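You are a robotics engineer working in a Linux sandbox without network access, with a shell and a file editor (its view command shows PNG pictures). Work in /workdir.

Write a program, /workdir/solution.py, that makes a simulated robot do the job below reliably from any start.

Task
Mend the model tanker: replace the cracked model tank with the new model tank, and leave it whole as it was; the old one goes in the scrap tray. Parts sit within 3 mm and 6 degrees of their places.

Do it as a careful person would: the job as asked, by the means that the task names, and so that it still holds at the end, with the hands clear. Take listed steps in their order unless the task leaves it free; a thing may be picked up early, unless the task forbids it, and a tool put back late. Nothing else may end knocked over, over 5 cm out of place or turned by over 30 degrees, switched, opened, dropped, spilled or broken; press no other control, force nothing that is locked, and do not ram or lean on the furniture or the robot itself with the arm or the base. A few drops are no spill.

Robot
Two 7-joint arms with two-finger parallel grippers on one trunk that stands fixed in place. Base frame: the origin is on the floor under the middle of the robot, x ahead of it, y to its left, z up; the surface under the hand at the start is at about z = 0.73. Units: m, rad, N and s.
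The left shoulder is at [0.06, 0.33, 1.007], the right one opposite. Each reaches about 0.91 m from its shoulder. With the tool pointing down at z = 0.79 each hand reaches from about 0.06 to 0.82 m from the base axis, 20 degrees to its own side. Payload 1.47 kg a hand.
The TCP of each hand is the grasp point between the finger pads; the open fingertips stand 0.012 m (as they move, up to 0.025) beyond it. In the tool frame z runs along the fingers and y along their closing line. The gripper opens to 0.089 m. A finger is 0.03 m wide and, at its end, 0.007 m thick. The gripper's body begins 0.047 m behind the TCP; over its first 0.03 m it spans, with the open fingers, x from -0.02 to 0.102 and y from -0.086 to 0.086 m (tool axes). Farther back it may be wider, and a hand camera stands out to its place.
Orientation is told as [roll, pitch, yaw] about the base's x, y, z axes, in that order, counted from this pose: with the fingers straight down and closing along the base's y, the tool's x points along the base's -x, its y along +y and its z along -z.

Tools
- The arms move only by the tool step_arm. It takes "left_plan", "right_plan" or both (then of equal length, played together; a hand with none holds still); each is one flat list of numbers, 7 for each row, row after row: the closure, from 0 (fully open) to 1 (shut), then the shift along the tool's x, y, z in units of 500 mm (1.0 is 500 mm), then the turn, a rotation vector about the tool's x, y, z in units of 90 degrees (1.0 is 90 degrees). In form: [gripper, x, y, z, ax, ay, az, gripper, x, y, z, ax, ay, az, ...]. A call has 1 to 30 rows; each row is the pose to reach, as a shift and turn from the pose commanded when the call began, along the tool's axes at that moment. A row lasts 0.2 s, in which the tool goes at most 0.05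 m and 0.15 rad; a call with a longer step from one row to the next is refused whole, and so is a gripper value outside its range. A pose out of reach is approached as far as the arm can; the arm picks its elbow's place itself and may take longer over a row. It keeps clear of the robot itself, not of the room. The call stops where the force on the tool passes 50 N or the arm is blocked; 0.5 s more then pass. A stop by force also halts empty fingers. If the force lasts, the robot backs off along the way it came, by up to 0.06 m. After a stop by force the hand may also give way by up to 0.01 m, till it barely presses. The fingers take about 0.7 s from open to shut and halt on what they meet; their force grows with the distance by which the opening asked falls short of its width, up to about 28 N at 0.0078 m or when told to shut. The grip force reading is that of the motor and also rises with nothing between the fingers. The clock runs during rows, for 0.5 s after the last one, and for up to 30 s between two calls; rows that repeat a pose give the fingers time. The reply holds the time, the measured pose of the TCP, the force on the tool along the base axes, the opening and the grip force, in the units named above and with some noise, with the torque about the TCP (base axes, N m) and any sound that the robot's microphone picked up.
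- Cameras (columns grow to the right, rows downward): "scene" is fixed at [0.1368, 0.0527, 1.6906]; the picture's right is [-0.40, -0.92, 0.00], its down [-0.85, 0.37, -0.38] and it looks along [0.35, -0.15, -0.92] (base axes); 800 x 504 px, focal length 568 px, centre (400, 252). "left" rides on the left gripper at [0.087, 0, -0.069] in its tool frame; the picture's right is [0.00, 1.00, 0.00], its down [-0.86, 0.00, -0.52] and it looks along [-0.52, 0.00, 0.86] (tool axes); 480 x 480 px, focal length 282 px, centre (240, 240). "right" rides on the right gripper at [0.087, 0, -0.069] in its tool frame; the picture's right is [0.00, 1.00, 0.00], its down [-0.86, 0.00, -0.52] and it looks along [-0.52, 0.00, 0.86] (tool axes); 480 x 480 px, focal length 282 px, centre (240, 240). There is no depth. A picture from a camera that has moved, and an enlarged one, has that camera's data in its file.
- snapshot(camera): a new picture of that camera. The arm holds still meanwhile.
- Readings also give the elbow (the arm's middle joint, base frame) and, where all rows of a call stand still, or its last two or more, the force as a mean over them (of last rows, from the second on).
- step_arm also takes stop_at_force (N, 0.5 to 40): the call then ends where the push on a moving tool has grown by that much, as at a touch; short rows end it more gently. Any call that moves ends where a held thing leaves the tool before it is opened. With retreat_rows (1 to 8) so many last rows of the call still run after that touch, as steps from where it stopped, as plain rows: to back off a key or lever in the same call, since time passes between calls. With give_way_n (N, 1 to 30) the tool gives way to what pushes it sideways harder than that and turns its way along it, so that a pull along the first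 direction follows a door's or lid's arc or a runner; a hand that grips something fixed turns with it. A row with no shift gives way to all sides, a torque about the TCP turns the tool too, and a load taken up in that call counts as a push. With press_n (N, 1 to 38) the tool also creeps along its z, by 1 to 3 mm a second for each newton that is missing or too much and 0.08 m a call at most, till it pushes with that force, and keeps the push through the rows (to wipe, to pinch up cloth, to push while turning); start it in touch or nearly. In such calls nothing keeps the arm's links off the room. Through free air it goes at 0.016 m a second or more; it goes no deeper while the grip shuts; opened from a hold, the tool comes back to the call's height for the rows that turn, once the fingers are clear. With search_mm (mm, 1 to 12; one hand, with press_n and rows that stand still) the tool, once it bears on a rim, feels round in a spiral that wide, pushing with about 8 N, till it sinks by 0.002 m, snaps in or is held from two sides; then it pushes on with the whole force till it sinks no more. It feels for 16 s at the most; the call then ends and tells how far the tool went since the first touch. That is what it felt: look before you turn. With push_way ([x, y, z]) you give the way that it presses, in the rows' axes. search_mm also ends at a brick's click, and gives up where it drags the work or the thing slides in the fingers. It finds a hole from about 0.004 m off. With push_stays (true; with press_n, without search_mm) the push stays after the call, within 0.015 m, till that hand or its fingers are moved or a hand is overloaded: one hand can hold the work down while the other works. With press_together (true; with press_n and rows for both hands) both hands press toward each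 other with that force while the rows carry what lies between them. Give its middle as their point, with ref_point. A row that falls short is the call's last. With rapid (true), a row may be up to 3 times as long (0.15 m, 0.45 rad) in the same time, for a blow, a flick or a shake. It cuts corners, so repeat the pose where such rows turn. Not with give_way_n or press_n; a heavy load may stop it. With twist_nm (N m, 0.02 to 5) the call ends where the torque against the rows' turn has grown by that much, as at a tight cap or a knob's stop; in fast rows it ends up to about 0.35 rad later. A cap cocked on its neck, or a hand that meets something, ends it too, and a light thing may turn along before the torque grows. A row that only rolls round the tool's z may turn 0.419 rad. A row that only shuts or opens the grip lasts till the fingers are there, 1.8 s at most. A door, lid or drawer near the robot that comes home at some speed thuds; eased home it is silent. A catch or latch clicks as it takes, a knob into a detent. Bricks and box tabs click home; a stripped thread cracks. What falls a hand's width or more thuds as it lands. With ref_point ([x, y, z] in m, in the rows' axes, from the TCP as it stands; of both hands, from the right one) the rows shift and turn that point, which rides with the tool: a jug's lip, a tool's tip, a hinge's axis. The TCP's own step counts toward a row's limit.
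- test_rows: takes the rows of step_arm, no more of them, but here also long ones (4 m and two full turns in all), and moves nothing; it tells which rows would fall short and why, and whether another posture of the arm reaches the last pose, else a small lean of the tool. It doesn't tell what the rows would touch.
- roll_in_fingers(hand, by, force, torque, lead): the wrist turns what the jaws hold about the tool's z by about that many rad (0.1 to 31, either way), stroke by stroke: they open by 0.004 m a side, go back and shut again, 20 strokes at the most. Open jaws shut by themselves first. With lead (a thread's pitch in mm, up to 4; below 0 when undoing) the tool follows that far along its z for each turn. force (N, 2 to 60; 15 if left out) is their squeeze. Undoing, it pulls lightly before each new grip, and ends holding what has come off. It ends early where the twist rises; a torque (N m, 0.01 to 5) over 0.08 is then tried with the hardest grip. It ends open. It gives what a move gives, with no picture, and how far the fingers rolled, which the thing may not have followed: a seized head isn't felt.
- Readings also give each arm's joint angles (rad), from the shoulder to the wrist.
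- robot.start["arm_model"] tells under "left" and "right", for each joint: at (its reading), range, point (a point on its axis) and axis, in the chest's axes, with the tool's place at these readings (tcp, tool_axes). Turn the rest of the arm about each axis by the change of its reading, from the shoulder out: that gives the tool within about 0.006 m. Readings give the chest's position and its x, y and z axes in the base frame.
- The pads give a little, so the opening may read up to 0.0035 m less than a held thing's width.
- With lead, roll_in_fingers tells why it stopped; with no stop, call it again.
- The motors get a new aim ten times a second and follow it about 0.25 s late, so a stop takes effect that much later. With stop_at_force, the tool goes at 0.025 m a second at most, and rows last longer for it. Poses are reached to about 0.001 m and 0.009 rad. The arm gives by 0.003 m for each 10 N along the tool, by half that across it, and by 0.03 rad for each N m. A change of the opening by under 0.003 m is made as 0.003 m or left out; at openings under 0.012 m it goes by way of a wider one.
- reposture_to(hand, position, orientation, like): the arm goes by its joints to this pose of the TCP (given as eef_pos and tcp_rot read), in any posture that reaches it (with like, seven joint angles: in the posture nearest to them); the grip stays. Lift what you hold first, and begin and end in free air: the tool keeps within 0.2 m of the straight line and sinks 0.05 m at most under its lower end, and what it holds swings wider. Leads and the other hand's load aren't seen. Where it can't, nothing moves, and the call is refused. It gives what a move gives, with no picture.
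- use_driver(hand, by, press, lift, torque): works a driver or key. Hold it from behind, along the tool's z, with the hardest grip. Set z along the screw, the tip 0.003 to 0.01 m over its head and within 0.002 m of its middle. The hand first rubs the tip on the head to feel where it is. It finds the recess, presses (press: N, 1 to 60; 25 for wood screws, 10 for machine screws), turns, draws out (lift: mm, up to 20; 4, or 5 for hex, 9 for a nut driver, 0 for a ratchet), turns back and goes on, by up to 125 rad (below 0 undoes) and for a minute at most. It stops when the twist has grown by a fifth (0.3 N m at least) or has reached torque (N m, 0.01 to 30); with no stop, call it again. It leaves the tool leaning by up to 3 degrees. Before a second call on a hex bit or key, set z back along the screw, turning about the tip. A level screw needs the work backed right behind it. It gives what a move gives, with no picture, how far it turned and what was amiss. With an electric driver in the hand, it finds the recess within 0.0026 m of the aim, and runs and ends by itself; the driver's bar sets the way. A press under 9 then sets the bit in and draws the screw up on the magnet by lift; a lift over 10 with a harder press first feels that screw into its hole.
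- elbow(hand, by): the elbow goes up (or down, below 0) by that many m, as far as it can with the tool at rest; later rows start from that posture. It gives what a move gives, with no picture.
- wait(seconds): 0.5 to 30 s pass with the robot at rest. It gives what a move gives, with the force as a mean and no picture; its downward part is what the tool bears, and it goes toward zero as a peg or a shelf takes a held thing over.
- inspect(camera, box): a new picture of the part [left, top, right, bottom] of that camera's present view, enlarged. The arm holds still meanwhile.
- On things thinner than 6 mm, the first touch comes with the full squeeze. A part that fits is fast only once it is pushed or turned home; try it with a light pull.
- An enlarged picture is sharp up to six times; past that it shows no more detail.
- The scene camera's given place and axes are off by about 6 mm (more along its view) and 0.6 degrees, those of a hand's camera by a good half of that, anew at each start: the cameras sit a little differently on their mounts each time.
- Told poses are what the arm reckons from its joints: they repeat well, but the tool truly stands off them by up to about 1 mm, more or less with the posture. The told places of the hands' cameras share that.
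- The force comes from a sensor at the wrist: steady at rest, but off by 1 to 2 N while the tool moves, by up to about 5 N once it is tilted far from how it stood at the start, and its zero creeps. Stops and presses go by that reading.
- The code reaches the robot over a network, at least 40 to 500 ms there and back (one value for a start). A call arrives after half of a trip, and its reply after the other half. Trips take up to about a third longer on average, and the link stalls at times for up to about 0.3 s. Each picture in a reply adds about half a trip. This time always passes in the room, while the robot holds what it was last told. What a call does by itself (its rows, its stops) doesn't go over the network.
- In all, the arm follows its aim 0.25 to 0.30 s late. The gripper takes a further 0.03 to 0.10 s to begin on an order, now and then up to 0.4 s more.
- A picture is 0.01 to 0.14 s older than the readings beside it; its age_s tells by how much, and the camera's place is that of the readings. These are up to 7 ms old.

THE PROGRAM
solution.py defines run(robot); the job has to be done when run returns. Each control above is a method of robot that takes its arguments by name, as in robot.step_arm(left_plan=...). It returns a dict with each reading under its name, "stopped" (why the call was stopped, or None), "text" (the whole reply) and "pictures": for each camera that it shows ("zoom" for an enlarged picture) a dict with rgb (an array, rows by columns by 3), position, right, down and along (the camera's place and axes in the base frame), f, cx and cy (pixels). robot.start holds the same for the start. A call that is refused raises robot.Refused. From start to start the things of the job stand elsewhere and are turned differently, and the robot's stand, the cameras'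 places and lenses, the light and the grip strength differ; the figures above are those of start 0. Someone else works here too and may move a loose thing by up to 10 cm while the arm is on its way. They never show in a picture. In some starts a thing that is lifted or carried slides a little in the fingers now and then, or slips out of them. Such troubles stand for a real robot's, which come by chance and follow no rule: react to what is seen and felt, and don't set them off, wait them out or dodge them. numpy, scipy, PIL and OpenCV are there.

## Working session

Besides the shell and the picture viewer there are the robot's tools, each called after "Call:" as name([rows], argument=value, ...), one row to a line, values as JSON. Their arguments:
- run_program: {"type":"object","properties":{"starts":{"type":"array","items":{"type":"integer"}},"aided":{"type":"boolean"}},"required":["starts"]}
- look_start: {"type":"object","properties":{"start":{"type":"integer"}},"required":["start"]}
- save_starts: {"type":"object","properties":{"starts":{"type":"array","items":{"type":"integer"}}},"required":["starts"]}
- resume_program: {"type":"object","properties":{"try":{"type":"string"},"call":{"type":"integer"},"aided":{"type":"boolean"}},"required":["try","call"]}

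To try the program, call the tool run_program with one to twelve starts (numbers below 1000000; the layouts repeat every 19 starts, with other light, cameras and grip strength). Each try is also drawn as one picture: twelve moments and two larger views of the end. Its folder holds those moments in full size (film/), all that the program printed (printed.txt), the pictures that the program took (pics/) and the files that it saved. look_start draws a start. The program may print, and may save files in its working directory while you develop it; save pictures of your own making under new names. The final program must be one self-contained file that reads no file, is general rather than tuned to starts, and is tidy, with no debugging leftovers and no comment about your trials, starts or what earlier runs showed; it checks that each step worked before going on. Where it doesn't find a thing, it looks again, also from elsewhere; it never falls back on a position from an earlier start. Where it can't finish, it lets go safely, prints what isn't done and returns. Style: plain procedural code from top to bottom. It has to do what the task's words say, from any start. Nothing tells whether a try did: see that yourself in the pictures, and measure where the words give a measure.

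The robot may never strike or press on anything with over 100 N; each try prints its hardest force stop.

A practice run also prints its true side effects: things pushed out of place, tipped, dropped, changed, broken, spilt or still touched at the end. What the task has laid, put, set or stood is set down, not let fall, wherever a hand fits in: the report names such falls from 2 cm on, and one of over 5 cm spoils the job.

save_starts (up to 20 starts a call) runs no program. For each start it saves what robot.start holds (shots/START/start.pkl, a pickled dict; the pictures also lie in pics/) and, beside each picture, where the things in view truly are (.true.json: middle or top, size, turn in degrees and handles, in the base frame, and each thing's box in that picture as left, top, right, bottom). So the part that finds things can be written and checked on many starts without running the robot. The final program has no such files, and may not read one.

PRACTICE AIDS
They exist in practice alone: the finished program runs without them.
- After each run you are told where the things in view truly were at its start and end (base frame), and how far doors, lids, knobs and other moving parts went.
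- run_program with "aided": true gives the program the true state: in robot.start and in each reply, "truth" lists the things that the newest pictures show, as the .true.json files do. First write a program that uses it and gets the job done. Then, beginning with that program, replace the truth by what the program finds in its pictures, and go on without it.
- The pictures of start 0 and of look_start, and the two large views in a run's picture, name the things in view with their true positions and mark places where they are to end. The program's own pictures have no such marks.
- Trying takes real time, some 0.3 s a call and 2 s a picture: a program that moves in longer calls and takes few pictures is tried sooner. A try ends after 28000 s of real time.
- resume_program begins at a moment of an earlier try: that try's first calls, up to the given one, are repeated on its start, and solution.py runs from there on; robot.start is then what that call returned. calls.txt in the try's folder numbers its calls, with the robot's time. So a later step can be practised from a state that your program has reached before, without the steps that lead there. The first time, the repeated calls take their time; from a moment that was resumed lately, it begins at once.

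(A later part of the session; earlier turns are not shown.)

View /workdir/v/a.png

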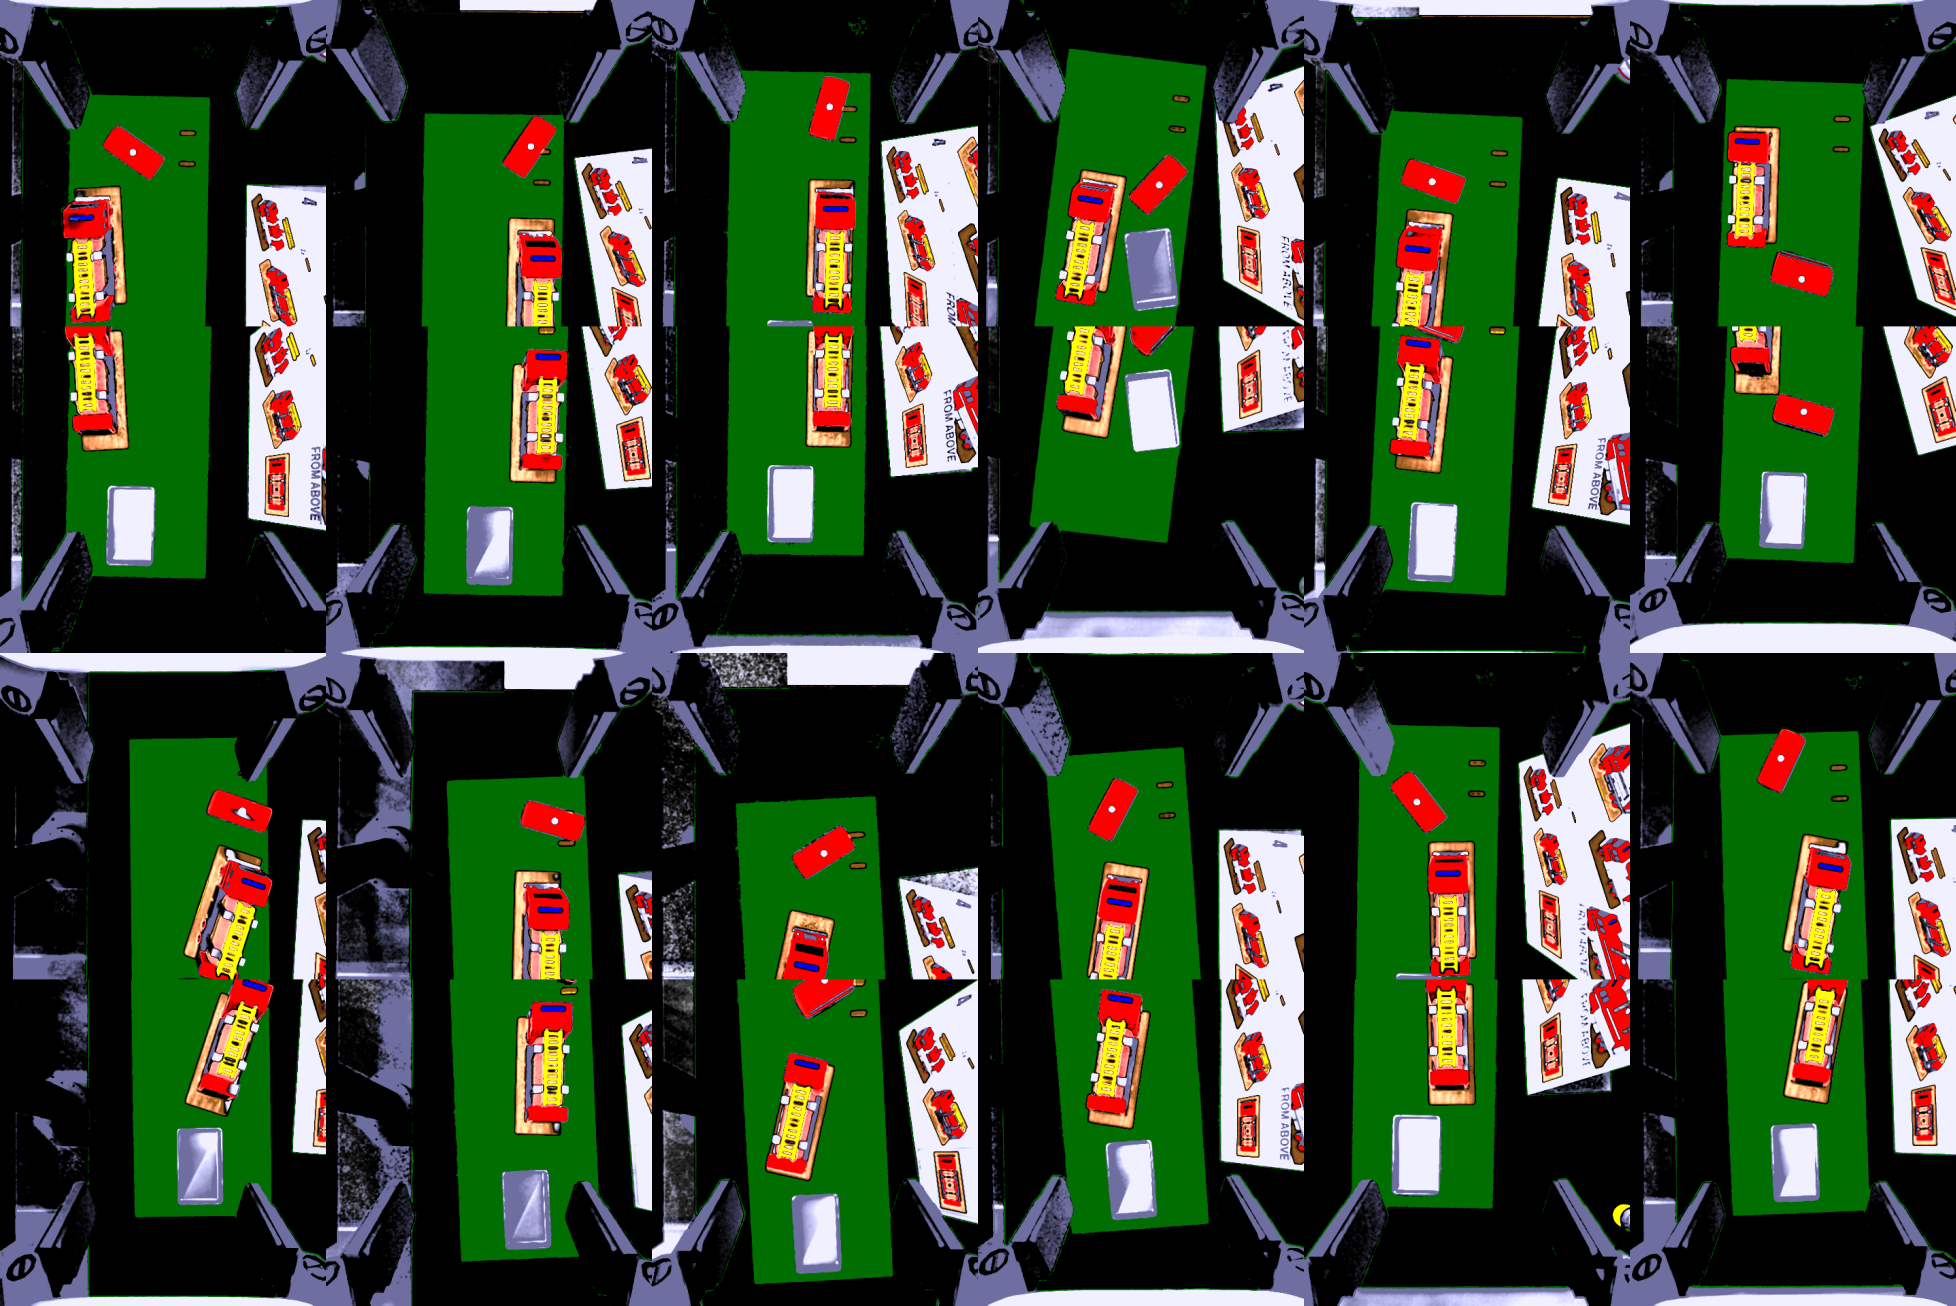

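```bash
cd /workdir; ls; ls src dev runs; wc -l src/*; cat src/a_shapes.py src/b_vision.py
```

```text
dev
pics
runs
shots
solution.py
src
start0
v
dev:
ba.npy
ba.py
ba1.npy
base.py
build.py
col.py
fing.py
geo.py
lib.py
mont.py
montp.py
rect.py
t0.py
t1.py
t2.py
t3.py
t4.py
vis0.py
x1.py

runs:
002_start0
004_start13
005_start13
006_start13
006_start18
006_start9
007_start13
008_start13
009_start0
009_start1
009_start10
009_start11
009_start2
009_start3
009_start4
009_start5
009_start6
009_start7
009_start8
009_start9
010_start11
010_start3
011_start11

src:
a_shapes.py
b_vision.py
c_find.py
d_arms.py
z_dev.py
  163 src/a_shapes.py
  113 src/b_vision.py
  129 src/c_find.py
  158 src/d_arms.py
   14 src/z_dev.py
  577 total
"""Mend the model tanker: swap its cracked tank for the new one.

The ladder and the two straps are taken off and stood on the board, the cracked
tank goes into the scrap tray, the new tank into the pocket of the deck, and the
straps and the ladder go back. Things are found by their colours in the pictures
of the hand cameras and measured by fitting their outlines to the edges there.

Lengths are in mm, angles in rad, and poses are 4 x 4 matrices.
"""
import itertools
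from types import SimpleNamespace as Record

import cv2
import numpy as np
from numpy.linalg import inv, norm
from scipy.ndimage import gaussian_filter1d
from scipy.spatial import cKDTree
from scipy.spatial.transform import Rotation


# ---------------------------------------------------------------------------
# Poses
# ---------------------------------------------------------------------------

def frame(shift=(0, 0, 0), turn=(0, 0, 0)):
    """The pose with this position and rotation vector."""
    pose = np.eye(4)
    pose[:3, :3] = Rotation.from_rotvec(turn).as_matrix()
    pose[:3, 3] = shift
    return pose


def change(start, end):
    """Shift and rotation vector (six numbers) from one pose to another, in the first one's axes."""
    step = inv(start) @ end
    return np.r_[step[:3, 3], Rotation.from_matrix(step[:3, :3]).as_rotvec()]


def moved(pose, step):
    """The pose after a step of six numbers in its own axes."""
    return pose @ frame(step[:3], step[3:])


def raised(pose, by):
    return frame((0, 0, by)) @ pose


def apply(pose, points):
    return points @ pose[:3, :3].T + pose[:3, 3]


def wrap(angle):
    return (angle + np.pi) % (2 * np.pi) - np.pi


HALF_TURN = frame(turn=(0, 0, np.pi))
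POINT_DOWN = np.diag([-1.0, 1.0, -1.0, 1.0])


# ---------------------------------------------------------------------------
# Shapes: each is a list of convex solids, with z up from its foot and x along the tanker
# ---------------------------------------------------------------------------

DIRECTIONS = np.array([d for d in itertools.product(range(-2, 3), repeat=3) if max(map(abs, d)) == 2], float)
DIRECTIONS /= norm(DIRECTIONS, axis=1, keepdims=True)


def solid(points, colour, traced=True):
    """The hull of some points. One that isn't traced only hides what lies behind it."""
    return Record(points=points, colour=colour, traced=traced, extent=(points @ DIRECTIONS.T).max(0))


def pair(points, colour, traced=True):
    """A solid and its mirror image on the other side."""
    return [solid(points * [1, side, 1], colour, traced) for side in (1, -1)]


def rounded(points, radius):
    return (np.array(points, float)[:, None] + DIRECTIONS * radius).reshape(-1, 3)


def box(xs, ys, zs, radius=0):
    corners = np.array(list(itertools.product(*[(low + radius, high - radius) for low, high in (xs, ys, zs)])), float)
    return rounded(corners, radius) if radius else corners


def disc(radius, z, count=24):
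    around = np.arange(count) * 2 * np.pi / count
    return np.c_[radius * np.cos(around), radius * np.sin(around), np.full(count, z)]


def plate(half_x, half_y, radius, zs):
    """A flat box with rounded corners."""
    return (box((radius - half_x, half_x - radius), (radius - half_y, half_y - radius), zs)[:, None]
            + disc(radius, 0, 16)).reshape(-1, 3)


def chassis_shape():
    cab_side = [(-124.9, 47), (-124.9, 70.7), (-116.7, 94.2), (-73.2, 94.2), (-73.2, 47)]
    shape = [solid(box((-147.6, 111.6), (-50, 50), (0, 13), 1.2), 'wood'),
             solid(box((-131, 74), (-36.5, 36.5), (14, 40)), 'black', traced=False),
             solid(box((-66, 90), (-36, 36), (41, 51)), 'deck'),
             solid(box((-50.5, 50.5), (-15.6, 15.6), (51.02, 51.03)), 'shade'),
             solid(rounded([(x, y, z) for x, z in cab_side for y in (-31.7, 31.7)], 3), 'red'),
             solid(box((-109.7, -101.1), (-21.9, 21.9), (95.8, 102.8), 2.1), 'blue'),
             solid(box((66.2, 90.1), (-34.9, 34.9), (50.9, 85.4), 2.6), 'red')]
    for x in (-36, 36):
        shape += pair(box((x - 7.4, x + 7.4), (27.2, 31.6), (51.02, 51.03)), 'black')
    shape += pair(box((-125.1, -72.9), (34.8, 34.9), (60.8, 66.4)), 'white')
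    return shape + pair(box((70.2, 86.4), (35, 35.1), (54, 81.3)), 'white')


def tank_shape(colour):
    circle = disc(1, 0, 48)[:, :2]
    section = np.sign(circle) * abs(circle) ** 0.55
    body = [np.c_[np.full(48, end * x), section * (27 - inset, 21.1 - inset) + (0, 27.8)]
            for end in (-1, 1) for x, inset in ((57.4, 0), (59.2, 0.75), (59.9, 2.5))]
    cap = [disc(8, 48.6), disc(8, 51.2), disc(4.8, 52.6), disc(0.5, 53.4)]
    return [solid(np.vstack(body), colour), solid(np.vstack(cap), 'white'),
            solid(box((-50.1, 50.1), (-15, 15), (0, 7)), 'black')]


def strap_shape():
    return ([solid(box((-6.9, 6.9), (-31.15, 31.15), (49.4, 52.9), 0.8), 'silver')]
            + pair(box((-6.9, 6.9), (27.5, 31.15), (0, 49.4)), 'silver')
            + pair(box((-6.8, 6.8), (14.8, 17.4), (51.9, 59.4), 0.7), 'silver'))


def ladder_shape():
    rung = np.vstack([disc(1.2, y, 12) for y in (-12, 12)])[:, [0, 2, 1]]
    return (pair(box((-65.8, 65.8), (11.1, 14), (0, 9.8), 0.45), 'yellow')
            + [solid(rung + (x, 0, 5.1), 'yellow') for x in range(-60, 61, 10)])


def tray_shape():
    return [solid(plate(84.8, 49.6, 8, (22.4, 22.5)), 'tin')]


def tip_depth(opening):
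    """How far the fingertips stand beyond the TCP; they swing on links."""
    return np.sqrt(55 ** 2 - (opening / 2 - 9) ** 2) - 30


def gripper_shape(opening):
    """Fingers, their links and the gripper's body, in the tool frame."""
    tip = np.array([0, opening / 2, tip_depth(opening)])
    pad = plate(14.3, 18.5, 1.7, (0.17, 1.88))[:, [0, 2, 1]] + tip - (0, 0, 18.5)
    back = plate(16.55, 18, 2.6, (1.88, 6.93))[:, [0, 2, 1]] + tip - (0, 0, 18)
    rib = box((-10.05, 10.05), (6.93, 12.8), (-45, -12.6)) + tip
    inner = np.vstack([box((-19, 19), (2, 19), (-60, -42)) + tip, box((-19, 19), (10, 70), (-80, -70))])
    outer = np.vstack([box((-10, 10), (8, 19), (-60, -42)), box((-10, 10), (35, 55), (-75, -57))]) + tip
    return (pair(pad, 'black') + pair(back, 'black') + pair(rib, 'black')
            + pair(inner, 'black', traced=False) + pair(outer, 'black', traced=False)
            + [solid(box((-20, 20), (-60, 60), (-80, -46)), 'white', traced=False)])


def ray_lengths(part, origins, rays):
    """How many times its own length each ray goes before it enters a solid; inf where it misses."""
    slope = rays @ DIRECTIONS.T
    length = (part.extent - origins @ DIRECTIONS.T) / np.where(abs(slope) < 1e-12, 1e-12, slope)
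    enter = np.where(slope < -1e-12, length, -np.inf).max(1)
    leave = np.where(slope >= -1e-12, length, np.inf).min(1)
    return np.where((enter <= leave) & (leave > 0), enter, np.inf)


# ---------------------------------------------------------------------------
# Measuring a pose from the edges in a picture
# ---------------------------------------------------------------------------

def project(view, points):
    """Pixels of points that are given in the camera's axes."""
    return points[..., :2] / np.maximum(points[..., 2:], 1) * view.f + view.centre


def sample(image, pixels):
    pixels = pixels.astype(np.float32)
    return cv2.remap(image, pixels[..., 0], pixels[..., 1], cv2.INTER_LINEAR)


def outline(view, shape, pose, others, spacing=6):
    """Points on the visible outlines of a shape (camera axes), and the outward normals in the picture.

    The pose and those of the others, pairs of shape and pose, are in the camera's axes.
    """
    points, normals, owners = [], [], []
    for index, part in enumerate(shape):
        corners = apply(pose, part.points)
        if not part.traced or corners[:, 2].min() < 10:
            continue
        hull = cv2.convexHull(project(view, corners).astype(np.float32), returnPoints=False)[:, 0]
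        corners = corners[np.r_[hull, hull[0]]]
        pixels = project(view, corners)
        sides = np.diff(pixels, axis=0)
        run = np.r_[0, np.cumsum(norm(sides, axis=1))]
        at = np.arange(spacing / 2, run[-1], spacing)
        rays = np.c_[corners[:, :2], np.ones(len(corners))] / corners[:, 2:]
        x, y, nearness = (np.interp(at, run, column) for column in rays.T)
        along = sides[np.searchsorted(run, at) - 1]
        points += list(np.c_[x, y, np.ones(len(at))] / nearness[:, None])
        normals += list(along[:, ::-1] * (1, -1) / norm(along, axis=1, keepdims=True))
        owners += [index] * len(at)
    points, normals, owners = np.reshape(points, (-1, 3)), np.reshape(normals, (-1, 2)), np.array(owners, int)
    pixels = project(view, points)
    keep = ((pixels > 6) & (pixels < np.array(view.rgb.shape[1::-1]) - 7)).all(1)
    colours = np.array([part.colour for part in shape])[owners]
    aside = np.c_[normals, np.zeros(len(points))] * points[:, 2:] * 2 / view.f
    for other_shape, other_pose in [(shape, pose)] + others:
        back = inv(other_pose)
        for index, part in enumerate(other_shape):
            test = np.flatnonzero(keep & ((owners != index) | (other_shape is not shape)))
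            outer, inner = ((ray_lengths(part, back[:3, 3], (points[test] + side * aside[test]) @ back[:3, :3].T) - 1)
                            * points[test, 2] for side in (1, -1))
            blends_in = (colours[test] == part.colour) & (outer < 12)
            keep[test] = (np.minimum(outer, inner) > -2) & ~blends_in
    return points[keep], normals[keep], colours[keep]


def edge_evidence(view, shape, pose, others, reach=26):
    """For each outline point: how a step of the pose moves it along its normal, and the
    offsets (mm) and strengths of the picture's edges there, and the size of a pixel."""
    points, normals, colours = outline(view, shape, pose, others)
    if len(points) == 0:
        return np.zeros((0, 6)), np.zeros((0, 2 * reach + 1)), np.zeros((0, 2 * reach + 1)), np.zeros(0)
    steps = np.arange(-reach - 4, reach + 5.0)
    lines = project(view, points)[:, None] + normals[:, None] * steps[:, None]
    along = normals[:, None, ::-1] * (1, -1)
    profiles = np.mean([sample(view.rgb, lines + along * k) for k in range(-2, 3)], axis=0)
    slope = norm(gaussian_filter1d(profiles, 1.0, axis=1, order=1), axis=2)
    before, here, after = slope[:, 3:-5], slope[:, 4:-4], slope[:, 5:-3]
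    peak = (here > before) & (here >= after) & (here > 2.5)
    offsets = steps[4:-4] + np.clip(0.5 * (before - after) / (before - 2 * here + after - 1e-9), -0.5, 0.5)
    pixel = points[:, 2] / view.f
    push = np.c_[normals, -(normals * points[:, :2]).sum(1) / points[:, 2]] @ pose[:3, :3]
    levers = np.c_[push, np.cross(apply(inv(pose), points), push)]
    return levers, offsets * pixel[:, None], np.where(peak, here / (here + 12), 0), pixel


def best_grid_step(levers, strengths, pixel, spread):
    """The step in the three freest directions that brings most of the outline onto edges."""
    sway = spread * np.sqrt((levers ** 2).mean(0))
    freest = np.argsort(-sway)[:3]
    steps = np.zeros((15 ** 3, 6))
    steps[:, freest] = np.array(list(itertools.product(np.linspace(-2, 2, 15), repeat=3))) * spread[freest]
    cell = max(1.0, 0.17 * sway.max() / np.median(pixel))
    strengths = np.pad(np.minimum(gaussian_filter1d(strengths, cell, axis=1) * cell * 2.5, 0.7), ((0, 0), (1, 1)))
    width = strengths.shape[1]
    columns = np.clip(np.rint(steps @ levers.T / pixel).astype(int) + width // 2, 0, width - 1)
    score = strengths[np.arange(len(pixel)), columns].mean(1)
    return steps[np.argmax(score * (1 - 0.01 * ((steps / spread) ** 2).sum(1)))]


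def fit(shape, guess, spread, cameras):
    """The pose near the guess that suits the edges best, and the share of the outline found on edges.

    spread: how far the guess may be off, as six numbers in its own axes.
    cameras: for each picture its view, its pose and what else stands there (shapes and poses).
    """
    pose, spread = guess, np.array(spread, float)
    for stage, slack in enumerate((1.2, 0.8, 0.4, 0.25)):
        evidence = [edge_evidence(view, shape, inv(eye) @ pose, [(s, inv(eye) @ p) for s, p in others])
                    for view, eye, others in cameras]
        levers, offsets, strengths, pixel = (np.concatenate(column) for column in zip(*evidence))
        if len(pixel) < 15:
            return guess, 0.0
        step = best_grid_step(levers, strengths, pixel, spread) if stage == 0 else np.zeros(6)
        rows = np.arange(len(pixel))
        for width in np.geomspace(slack, slack / 2, 4):
            width = np.maximum(width, 0.7 * pixel)
            weights = strengths * np.exp(-0.5 * ((offsets - (levers @ step)[:, None]) / width[:, None]) ** 2)
            chosen = weights.argmax(1)
            weighted = levers.T * weights[rows, chosen] / (2 * width) ** 2
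            step = np.linalg.solve(weighted @ levers + np.diag(spread ** -2),
                                   weighted @ offsets[rows, chosen] - change(guess, pose) / spread ** 2)
        pose = moved(pose, step)
    on_edge = (strengths > 0) & (abs(offsets - (levers @ step)[:, None]) < np.maximum(0.8 * pixel, 0.3)[:, None])
    return pose, on_edge.any(1).mean()
```

```bash
cd /workdir; cat src/c_find.py src/d_arms.py src/z_dev.py; cat dev/build.py dev/lib.py dev/t3.py dev/t4.py
```

```text
# ---------------------------------------------------------------------------
# Finding things by their colours
# ---------------------------------------------------------------------------

# Ranges of hue (degrees), saturation and lightness, counted from the board's own colour.
COLOURS = {'red': ((-30, 7), (0.36, 9), (-9, 9)),
           'pink': ((4, 38), (0.4, 0.95), (-9, 9)),
           'wood': ((12, 48), (0.25, 0.7), (-1, 0.4)),
           'yellow': ((46, 88), (0.35, 9), (-9, 9)),
           'blue': ((-130, -65), (0.25, 9), (-9, 9)),
           'silver': ((-95, 5), (0.07, 0.27), (0.1, 9)),
           'tin': ((-100, 0), (0.07, 0.3), (-1, 9)),
           'board': ((-999, 999), (-1, 0.07), (-0.8, 0.4))}
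CELL = 4.0
GROUND = np.stack(np.meshgrid(np.arange(200, 1000, CELL), np.arange(-650, 650, CELL), indexing='ij'), axis=-1)


def camera_of(view):
    return view.tool @ view.arm.mount


def pixels_of(view, points):
    return project(view, apply(inv(camera_of(view)), points))


def uncovered(view, bodies):
    """1 where the picture isn't covered by any of these shapes at their poses, else 0."""
    mask = np.ones(view.rgb.shape[:2], np.float32)
    for shape, pose in bodies:
        for part in shape:
            corners = apply(inv(camera_of(view)) @ pose, part.points)
            if corners[:, 2].min() > 1:
                cv2.fillConvexPoly(mask, cv2.convexHull(np.rint(project(view, corners)).astype(np.int32)), 0)
    return cv2.erode(mask, np.ones((5, 5), np.uint8))


def sort_colours(view, level):
    """Gives the view a map for each colour. The board's tint is followed from picture to picture."""
    logs = np.log(cv2.GaussianBlur(view.rgb, (0, 0), 1.0) + 6)
    tints = np.dstack([logs[..., 0] - logs[..., 1], logs[..., 1] - logs[..., 2], logs.mean(2)])
    middle = GROUND[110 // 2:270 // 2, 90:-90]
    pixels = pixels_of(view, np.dstack([middle, np.full(middle.shape[:2], level)]))
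    seen = sample(tints, pixels)[sample(uncovered(view, view.own), pixels) > 0.99]
    if view.arm.tint is None:
        view.arm.tint = np.median(seen, axis=0)
    for _ in range(4):
        alike = seen[norm(seen[:, :2] - view.arm.tint[:2], axis=1) < 0.045]
        if len(alike) > 300:
            view.arm.tint = np.median(alike, axis=0)
    red, yellow, light = np.moveaxis(tints - view.arm.tint, 2, 0)
    saturation = np.hypot(red, yellow)
    measures = np.degrees(np.arctan2(yellow, red)), saturation, light
    view.colours = {}
    for name, ranges in COLOURS.items():
        shares = [np.clip(np.minimum(value - low, high - value) / blur + 0.5, 0, 1)
                  for value, (low, high), blur in zip(measures, ranges, (8, 0.25 * saturation + 0.01, 0.15))]
        view.colours[name] = np.prod(shares, axis=0).astype(np.float32)


def ground_map(views, masks, colour, ground, height):
    """How much of a colour the pictures show at these places, all taken to lie at one height."""
    total, count = 0, 1e-6
    for view, mask in zip(views, masks):
        pixels = pixels_of(view, np.dstack([ground, np.full(ground.shape[:2], height)]))
        blur = 1.5 * view.f / max(camera_of(view)[2, 3] - height, 100)
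        total = total + sample(cv2.GaussianBlur(view.colours[colour] * mask, (0, 0), blur), pixels)
        count = count + sample(mask, pixels)
    return total / np.maximum(count, 1)


def top_view(shape, stance):
    """A grid of points over a shape in this stance, dropped onto it, and the colour met by each."""
    corners = apply(stance, np.vstack([part.points for part in shape]))
    axes = [np.arange(low - 10, high + 10, 2.3) for low, high in zip(corners.min(0)[:2], corners.max(0))]
    points = np.array(list(itertools.product(*axes, [200.0])))
    back = inv(stance)
    drops = np.array([ray_lengths(part, apply(back, points), -back[None, :3, 2]) for part in shape])
    met = np.isfinite(drops.min(0))
    points[met, 2] -= drops.min(0)[met]
    return points, np.where(met, np.array([part.colour for part in shape])[drops.argmin(0)], '')


def colour_marks(shape, stance):
    """For each telling colour of a shape: points that show it from above, and points around them that don't."""
    points, colours = top_view(shape, stance)
    marks = {}
    for colour in sorted(set(colours) & set(COLOURS)):
        inside = points[colours == colour]
        gap, nearest = cKDTree(inside[:, :2]).query(points[:, :2])
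        around = np.c_[points[:, :2], inside[nearest, 2]][(gap > 4) & (gap < 10)]
        marks[colour] = [np.random.default_rng(0).permutation(group)[:60] for group in (inside, around)]
    return marks


def scan(marks, views, masks, level, ground, count):
    """The likeliest upright poses, on this part of the ground, of the thing with these marks."""
    edge = 45
    rows, columns = ground.shape[:2]
    maps, best, best_yaw = {}, np.full((rows, columns), -1.0), np.zeros((rows, columns))
    for yaw in np.radians(np.arange(0, 360, 5)):
        score = np.zeros((rows, columns), np.float32)
        for colour, groups in marks.items():
            for points, sign in zip(groups, (1, -1)):
                for x, y, z in np.rint(apply(frame(turn=(0, 0, yaw)), points) / (CELL, CELL, 8)).astype(int):
                    if (colour, z) not in maps:
                        maps[colour, z] = np.pad(ground_map(views, masks, colour, ground, level + 8 * z), edge)
                    score += maps[colour, z][edge + x:edge + x + rows, edge + y:edge + y + columns] * (sign / len(points))
        best_yaw[score > best] = yaw
        best = np.maximum(best, score)
    poses, top = [], best.max()
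    while len(poses) < count and best.max() > max(0.6 * top, 0.05):
        cell = np.unravel_index(best.argmax(), best.shape)
        poses.append(frame((*ground[cell], level), (0, 0, best_yaw[cell])))
        best[norm(ground - ground[cell], axis=2) < 14] = -1
    return poses


def likeness(marks, pose, views, masks):
    """The share of a thing's marks that show their colour, less that of the points around which do."""
    totals, counts = np.zeros(2), np.zeros(2)
    for (colour, groups), (view, mask) in itertools.product(marks.items(), zip(views, masks)):
        for index, points in enumerate(groups):
            pixels = pixels_of(view, apply(pose, points))[None]
            totals[index] += sample(view.colours[colour] * mask, pixels).sum()
            counts[index] += sample(mask, pixels).sum()
    inside, around = totals / np.maximum(counts, 15)
    return inside - around / 2


# ---------------------------------------------------------------------------
# Arms and cameras. A step that fails raises RuntimeError.
# ---------------------------------------------------------------------------

FULLY_OPEN = 89.0
ROW_UNITS = np.array([500, 500, 500, np.pi / 2, np.pi / 2, np.pi / 2])


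def tool_pose(reply, name):
    turn = Rotation.from_euler('xyz', reply[name + '_tcp_rot']).as_rotvec()
    return frame(np.multiply(reply[name + '_eef_pos'], 1000), turn) @ POINT_DOWN


def camera_pose(picture):
    axes = np.c_[picture['right'], picture['down'], picture['along']]
    return frame(np.multiply(picture['position'], 1000), Rotation.from_matrix(axes).as_rotvec())


def new_arm(start, name):
    """pose is the commanded one. The camera is told to sit at told_mount and truly sits at mount."""
    measured = tool_pose(start, name)
    mount = inv(measured) @ camera_pose(start['pictures'][name])
    shoulder = np.add(start['chest position'], start['arm_model'][name]['point'][0]) * 1000
    return Record(name=name, side=np.sign(shoulder[1]), shoulder=shoulder, pose=measured, measured=measured,
                  opening=start[name + '_opening'] * 1000, asked=FULLY_OPEN, holds=None, heard='',
                  told_mount=mount, mount=mount, looks=1, tint=None, resting=False)


def stretch(arm, pose):
    """The distance from shoulder to wrist with the tool at this pose; the arm is straight at 649."""
    way = pose[:3, 3] - 247 * pose[:3, 2] - arm.shoulder
    along = way @ pose[:3, 2]
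    return np.hypot(norm(way - along * pose[:3, 2]) - 76, along)


def bearing(arm, pose):
    """The direction of the wrist from the shoulder."""
    way = pose[:3, 3] - 247 * pose[:3, 2] - arm.shoulder
    return np.arctan2(way[1], way[0])


def wrist_turn(arm, pose):
    """The angle of the last joint: 0 with the camera on the far side, and never to pass through pi."""
    return wrap(np.arctan2(-pose[0, 1], pose[1, 1]) + np.pi - bearing(arm, pose))


def poses_between(arm, start, end, pace):
    """The rows of a straight way, turning the way round that the wrist allows."""
    swing = wrist_turn(arm, end) + bearing(arm, end) - wrist_turn(arm, start) - bearing(arm, start)
    lean = change(frame(turn=(0, 0, swing)) @ start, end)[3:]
    shift = end[:3, 3] - start[:3, 3]
    count = int(max(norm(shift) / pace, (abs(swing) + norm(lean)) / 0.13)) + 1
    poses = []
    for share in np.arange(1, count + 1) / count:
        poses.append(frame(turn=(0, 0, swing * share)) @ start @ frame(turn=lean * share))
        poses[-1][:3, 3] = start[:3, 3] + shift * share
    return poses


def take_readings(arm, reply):
    arm.measured = tool_pose(reply, arm.name)
    arm.opening = reply[arm.name + '_opening'] * 1000
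    arm.heard += ' '.join(line for line in reply['text'].splitlines() if line.startswith('heard'))
    off = change(arm.pose, arm.measured)
    if reply['stopped'] or norm(off[:3]) > 4 or norm(off[3:]) > 0.04:
        arm.pose = arm.measured
    trace(arm, reply, off)  #DEV


def play(robot, arm, poses, **options):
    """Runs the rows. Tells whether they ended at a touch that was asked for."""
    for first in range(0, len(poses), 22):
        batch = poses[first:first + 22]
        closure = np.clip(1 - arm.asked / FULLY_OPEN, 0, 1)
        rows = [np.r_[closure, change(arm.pose, pose) / ROW_UNITS] for pose in batch]
        reply = robot.step_arm(**{arm.name + '_plan': np.concatenate(rows).tolist()}, **options)
        arm.pose = batch[-1]
        take_readings(arm, reply)
        if arm.holds and arm.opening < arm.holds.width - 5:
            lost, arm.holds = arm.holds, None
            lost.pose = lost.on = None
            raise RuntimeError(f'the {lost.name} slipped out of the fingers')
        if reply['stopped']:
            if options and 'as was asked' in reply['stopped']:
                return True
            raise RuntimeError(reply['stopped'])
    if not options and norm(arm.measured[:3, 3] - poses[-1][:3, 3]) > 8:
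        raise RuntimeError(f'the {arm.name} hand fell short of its aim')
    return False


def move(robot, arm, *targets, pace=40, **options):
    """Goes in straight lines through the targets, by at most pace in a row."""
    poses = []
    for start, end in zip((arm.pose,) + targets, targets):
        poses += poses_between(arm, start, end, pace)
    return play(robot, arm, poses, **options)


def set_opening(robot, arm, opening):
    arm.asked = min(opening, FULLY_OPEN)
    play(robot, arm, [arm.pose])


def hand_pose(position, camera_side, lean=0.0):
    """Fingers down, the camera toward the bearing camera_side, and leaning so that it looks more steeply."""
    return frame(position, (0, 0, camera_side + np.pi)) @ frame(turn=(0, lean, 0)) @ POINT_DOWN


def rest_pose(arm):
    return hand_pose(arm.shoulder + (270, 30 * arm.side, 50), -0.8 * arm.side)


def take_rest_posture(robot, arm):
    """Goes by the joints to the rest pose, with the elbow straight above the arm and so clear of the walls."""
    pose = rest_pose(arm)
    like = [-arm.side * bearing(arm, pose), -0.7, 0, 2.4, 0, 1.45, arm.side * wrist_turn(arm, pose)]
    reply = robot.reposture_to(hand=arm.name, position=(pose[:3, 3] / 1000).tolist(), like=np.array(like).tolist(),
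                               orientation=Rotation.from_matrix((pose @ POINT_DOWN)[:3, :3]).as_euler('xyz').tolist())
    arm.pose, arm.resting = pose, True
    take_readings(arm, reply)


def picture_view(arm, picture):
    return Record(rgb=picture['rgb'].astype(np.float32), f=picture['f'], arm=arm, opening=arm.opening,
                  centre=np.array([picture['cx'], picture['cy']]) - 0.5, colours=None,
                  tool=camera_pose(picture) @ inv(arm.told_mount))


def look(robot, arm):
    """A picture of the hand's camera. The place told with it is finer than the tool's own reading."""
    picture = robot.snapshot(camera=arm.name)['pictures'][arm.name]
    arm.looks += 1
    told = inv(arm.measured) @ camera_pose(picture)
    arm.told_mount = moved(arm.told_mount, change(arm.told_mount, told) / arm.looks)
    view = picture_view(arm, picture)
    arm.pose = moved(arm.pose, change(arm.pose, view.tool) / 2)
    keep(view)  #DEV
    return view


def calibrate(robot, arm):
    """Finds how the camera truly sits on the gripper, from the outlines of the open fingers."""
    views = [look(robot, arm)]
    for part in ([0, 245, 200, 445], [280, 245, 480, 445]):
        views.append(picture_view(arm, robot.inspect(camera=arm.name, box=part)['pictures']['zoom']))
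        keep(views[-1])  #DEV
    fingers = [solid(apply(inv(arm.told_mount), part.points), part.colour, part.traced)
               for part in gripper_shape(arm.opening)]
    offset, support = np.eye(4), 0
    for spread, chosen in (((4, 4, 7), views[:1]), ((2, 2, 3), views[:1]), ((2, 2, 2), views[1:])):
        offset, support = fit(fingers, offset, spread + (0.006,) * 3, [(view, np.eye(4), []) for view in chosen])
    log('calibrate', arm.name, deg(change(np.eye(4), inv(offset))), round(support, 2))  #DEV
    if support < 0.5:
        raise RuntimeError(f'the {arm.name} camera does not show the fingers clearly')
    arm.mount = arm.told_mount @ inv(offset)


import pickle, copy  #DEV
np.set_printoptions(precision=2, suppress=True, linewidth=220)  #DEV
DEV = Record(n=0, clock=0, verbose=False, state=None)  #DEV
def deg(v): return np.r_[v[:3], np.degrees(v[3:])]  #DEV
def log(*a): print('%6.1f' % DEV.clock, *a)  #DEV
def trace(arm, reply, off):  #DEV
    DEV.clock = reply['clock']; DEV.reply = reply  #DEV
    snd = [l for l in reply['text'].splitlines() if l.startswith('heard')]  #DEV
    if DEV.verbose or reply['stopped'] or snd: log('   ', arm.name, arm.measured[:3, 3], 'off', deg(off)[:3], 'F', reply[arm.name + '_wrist_force'], 'open', round(arm.opening, 1), snd or '', (reply['stopped'] or '').replace('the force on the tool changed by as much as was asked', 'touch').split('; the commanded')[0][:200])  #DEV
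def keep(view):  #DEV
    v = copy.copy(view); v.rgb = view.rgb.astype('u1')  #DEV
    pickle.dump((v, globals().get('WORLD')), open('view%03d.pkl' % DEV.n, 'wb')); view.n = DEV.n; DEV.n += 1  #DEV
import glob, sys
src = ''.join(open(f).read() for f in sorted(glob.glob('/workdir/src/[a-z]_*.py')))
if 'final' in sys.argv:
    src = '\n'.join(l for l in src.split('\n') if not l.endswith('#DEV')).rstrip() + '\n'
for f in sys.argv[1:]:
    if f.endswith('.py'): src += '\n' + open(f).read()
open('/workdir/solution.py', 'w').write(src); compile(src, 's', 'exec'); print(src.count('\n'), 'lines')
import glob, pickle, sys, json, time
import numpy as np
from PIL import Image
np.set_printoptions(precision=2, suppress=True, linewidth=220)
src = ''.join(open(f).read() for f in sorted(glob.glob('/workdir/src/[a-z]_*.py')))
exec(compile(src, 'src', 'exec'))
def LD(f): return pickle.load(open('/workdir/runs/' + f + '.pkl', 'rb'))
NOM = np.eye(4); NOM[:3, :3] = Rotation.from_matrix(np.c_[[0, 1, 0], [-0.856, 0, -0.517], [-0.517, 0, 0.856]]).as_matrix(); NOM[:3, 3] = [87, 0, -69.5]
def oldview(p):
    T = np.eye(4); T[:3, :3] = Rotation.from_matrix(np.c_[p['right'], p['down'], p['along']]).as_matrix(); T[:3, 3] = np.array(p['position']) * 1000
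    return Record(rgb=p['rgb'].astype('f4'), f=p['f'], centre=np.array([p['cx'], p['cy']]) - .5, tool=T @ inv(NOM), opening=p.get('opening', .0888) * 1000)
def deg(v): return np.r_[v[:3], np.degrees(v[3:])]
def overlay(view, items, others=(), z=1):
    im = np.clip(view.rgb, 0, 255).astype('u1')
    if z > 1: im = cv2.resize(im, None, fx=z, fy=z, interpolation=cv2.INTER_CUBIC)
    for k, (s, p) in enumerate(items):
        pts, n, c = outline(view, s, p, [o for j, o in enumerate(items) if j != k] + list(others), 4)
        for q, m in zip((project(view, pts) + .5) * z - .5, n):
            im[int(round(q[1])), int(round(q[0]))] = (0, 255, 255)
    return im
def sheet(ims, cols=3, out='/workdir/v/a.png'):
    h = max(i.shape[0] for i in ims); w = max(i.shape[1] for i in ims); rows = -(-len(ims) // cols)
    M = np.zeros((rows * h, cols * w, 3), 'u1')
    for k, i in enumerate(ims): M[k // cols * h:k // cols * h + i.shape[0], k % cols * w:k % cols * w + i.shape[1]] = i if i.ndim == 3 else i[..., None]
    Image.fromarray(M).save(out)
exec(open('/workdir/dev/lib.py').read())
def LV(run, n): return pickle.load(open(f'/workdir/runs/{run}/view{n:03d}.pkl', 'rb'))[0]
def truth(k):
    t = {}
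    for c in ('scene', 'left', 'right'):
        for x in json.load(open(f'/workdir/shots/{k}/pics/000_{c}.true.json'))['things']:
            if 'centre' in x: t[x['name']] = frame((x['centre'][0] * 1000, x['centre'][1] * 1000, 739), (0, 0, np.radians(x['yaw'])))
    t['model tanker chassis'] = t['model tanker chassis'] @ frame((18, 0, 0)); return t
if __name__ == '__main__':
  for k in range(12):
    t = truth(k)
    for j, n in enumerate((0, 3)):
        v = LV(f'009_start{k}', n); m = pickle.load(open(f'runs/009_start{k}/mounts.pkl', 'rb'))[j]; eye = v.tool @ m
        L = np.log(cv2.GaussianBlur(v.rgb.astype('f4'), (0, 0), .7) + 6); C = np.dstack([L[..., 0] - L[..., 1], L[..., 1] - L[..., 2], L.mean(2)])
        def at(T, P):
            px = project(v, apply(inv(eye) @ T, np.array(P, float))); px = px[((px > 2) & (px < [478, 330])).all(1)]
            return np.median(sample(C, px[None])[0], 0) if len(px) else np.full(3, np.nan)
        B = t.get('tanker project board', frame((640, -87, 739), (0, 0, -1.54)))
        b = at(B, [(x, y, 0) for x in range(-360, 361, 10) for y in range(-140, 141, 10)]); ch = t['model tanker chassis']
        o = [b, at(B, [(x, -185, -9) for x in range(-360, 361, 10)]) - b, at(ch, [(x, y, 97) for x in (-95, -85, -78) for y in (-20, 0, 20)]) - b, at(ch, [(-105, y, 102) for y in (-10, 0, 10)]) - b,
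             at(ch, [(x, y, 106) for x in range(-60, 60, 7) for y in (-12.5, 12.5)]) - b, at(ch, [(x, y, 92) for x in (-52, -15, 15, 52) for y in (-20, 20)]) - b, at(ch, [(x, y, 98) for x in (-36, 36) for y in (-24, 24)]) - b,
             at(t['scrap tray'], [(x, y, 4) for x in (-50, 0, 50) for y in (-20, 0, 20)]) - b, at(ch, [(x, y, 13) for x in (-143, 105) for y in (-30, 0, 30)]) - b]
        print(k, j, ' | '.join(' '.join('%5.2f' % q for q in x) for x in o))
print('board table cab blue yellow pink strap tray wood')
exec(open('/workdir/dev/t3.py').read().split("if __name__")[0])
def survey_views(k):
    vs = []
    for j, n in enumerate((0, 3)):
        v = LV(f'009_start{k}', n); v.arm.mount = pickle.load(open(f'runs/009_start{k}/mounts.pkl', 'rb'))[j]; v.rgb = v.rgb.astype('f4')
        v.own = [(gripper_shape(v.opening), v.tool)]; sort_colours(v, 739); vs.append(v)
    return vs
def paint(v):
    col = dict(red=(255, 0, 0), pink=(255, 150, 150), wood=(150, 90, 30), yellow=(255, 255, 0), blue=(0, 0, 255), silver=(130, 130, 130), tin=(110, 110, 160), board=(0, 110, 0))
    return np.clip(sum(v.colours[c][..., None] * np.array(x) for c, x in col.items()), 0, 255).astype('u1')
if __name__ == '__main__':
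  ims = []
  shapes = {'model tanker chassis': chassis_shape(), 'new model tank': tank_shape('red'), 'scrap tray': tray_shape()}
  load = [solid(apply(frame(p), s.points), s.colour, False) for sh, p in ((tank_shape('pink'), (0, 0, 45)), (strap_shape(), (36, 0, 45)), (strap_shape(), (-36, 0, 45)), (ladder_shape(), (0, 0, 98))) for s in sh]
  marks = {n: colour_marks(s, np.eye(4)) for n, s in shapes.items()}
  shapes['model tanker chassis'] += load
  for k in range(12):
    vs = survey_views(k); t = truth(k); ims.append(np.vstack([paint(vs[0])[::-1, ::-1], paint(vs[1])])); known = []
    for n, s in shapes.items():
        t0 = time.time(); masks = [uncovered(v, v.own + known) for v in vs]; res = []
        cands = scan(marks[n], vs, masks, 739, GROUND, 3); t1 = time.time()
        for g in cands:
            p, sup = fit(s, g, (4, 4, 2, .004, .004, .04), [(v, camera_of(v), v.own + known) for v in vs]); res.append((sup * likeness(marks[n], p, vs, masks), sup, p, g))
        res.sort(key=lambda r: -r[0]); q, sup, p, g = res[0]; known.append((s, p))
        e = lambda p: deg(min((change(t[n], p @ h) for h in (np.eye(4), HALF_TURN)), key=lambda c: abs(c[5])))
        print(k, n[:10], 'scan', e(g)[[0, 1, 5]], 'fit', e(p), 'sup %.2f like %.2f' % (sup, q / sup), [(round(r[0], 2), round(norm(r[2][:3, 3] - p[:3, 3]))) for r in res[1:]].__repr__().replace('np.float64', ''), '%.1f %.1f' % (t1 - t0, time.time() - t1))
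  sheet([cv2.resize(i, None, fx=.68, fy=.68, interpolation=cv2.INTER_AREA) for i in ims], 6)
```

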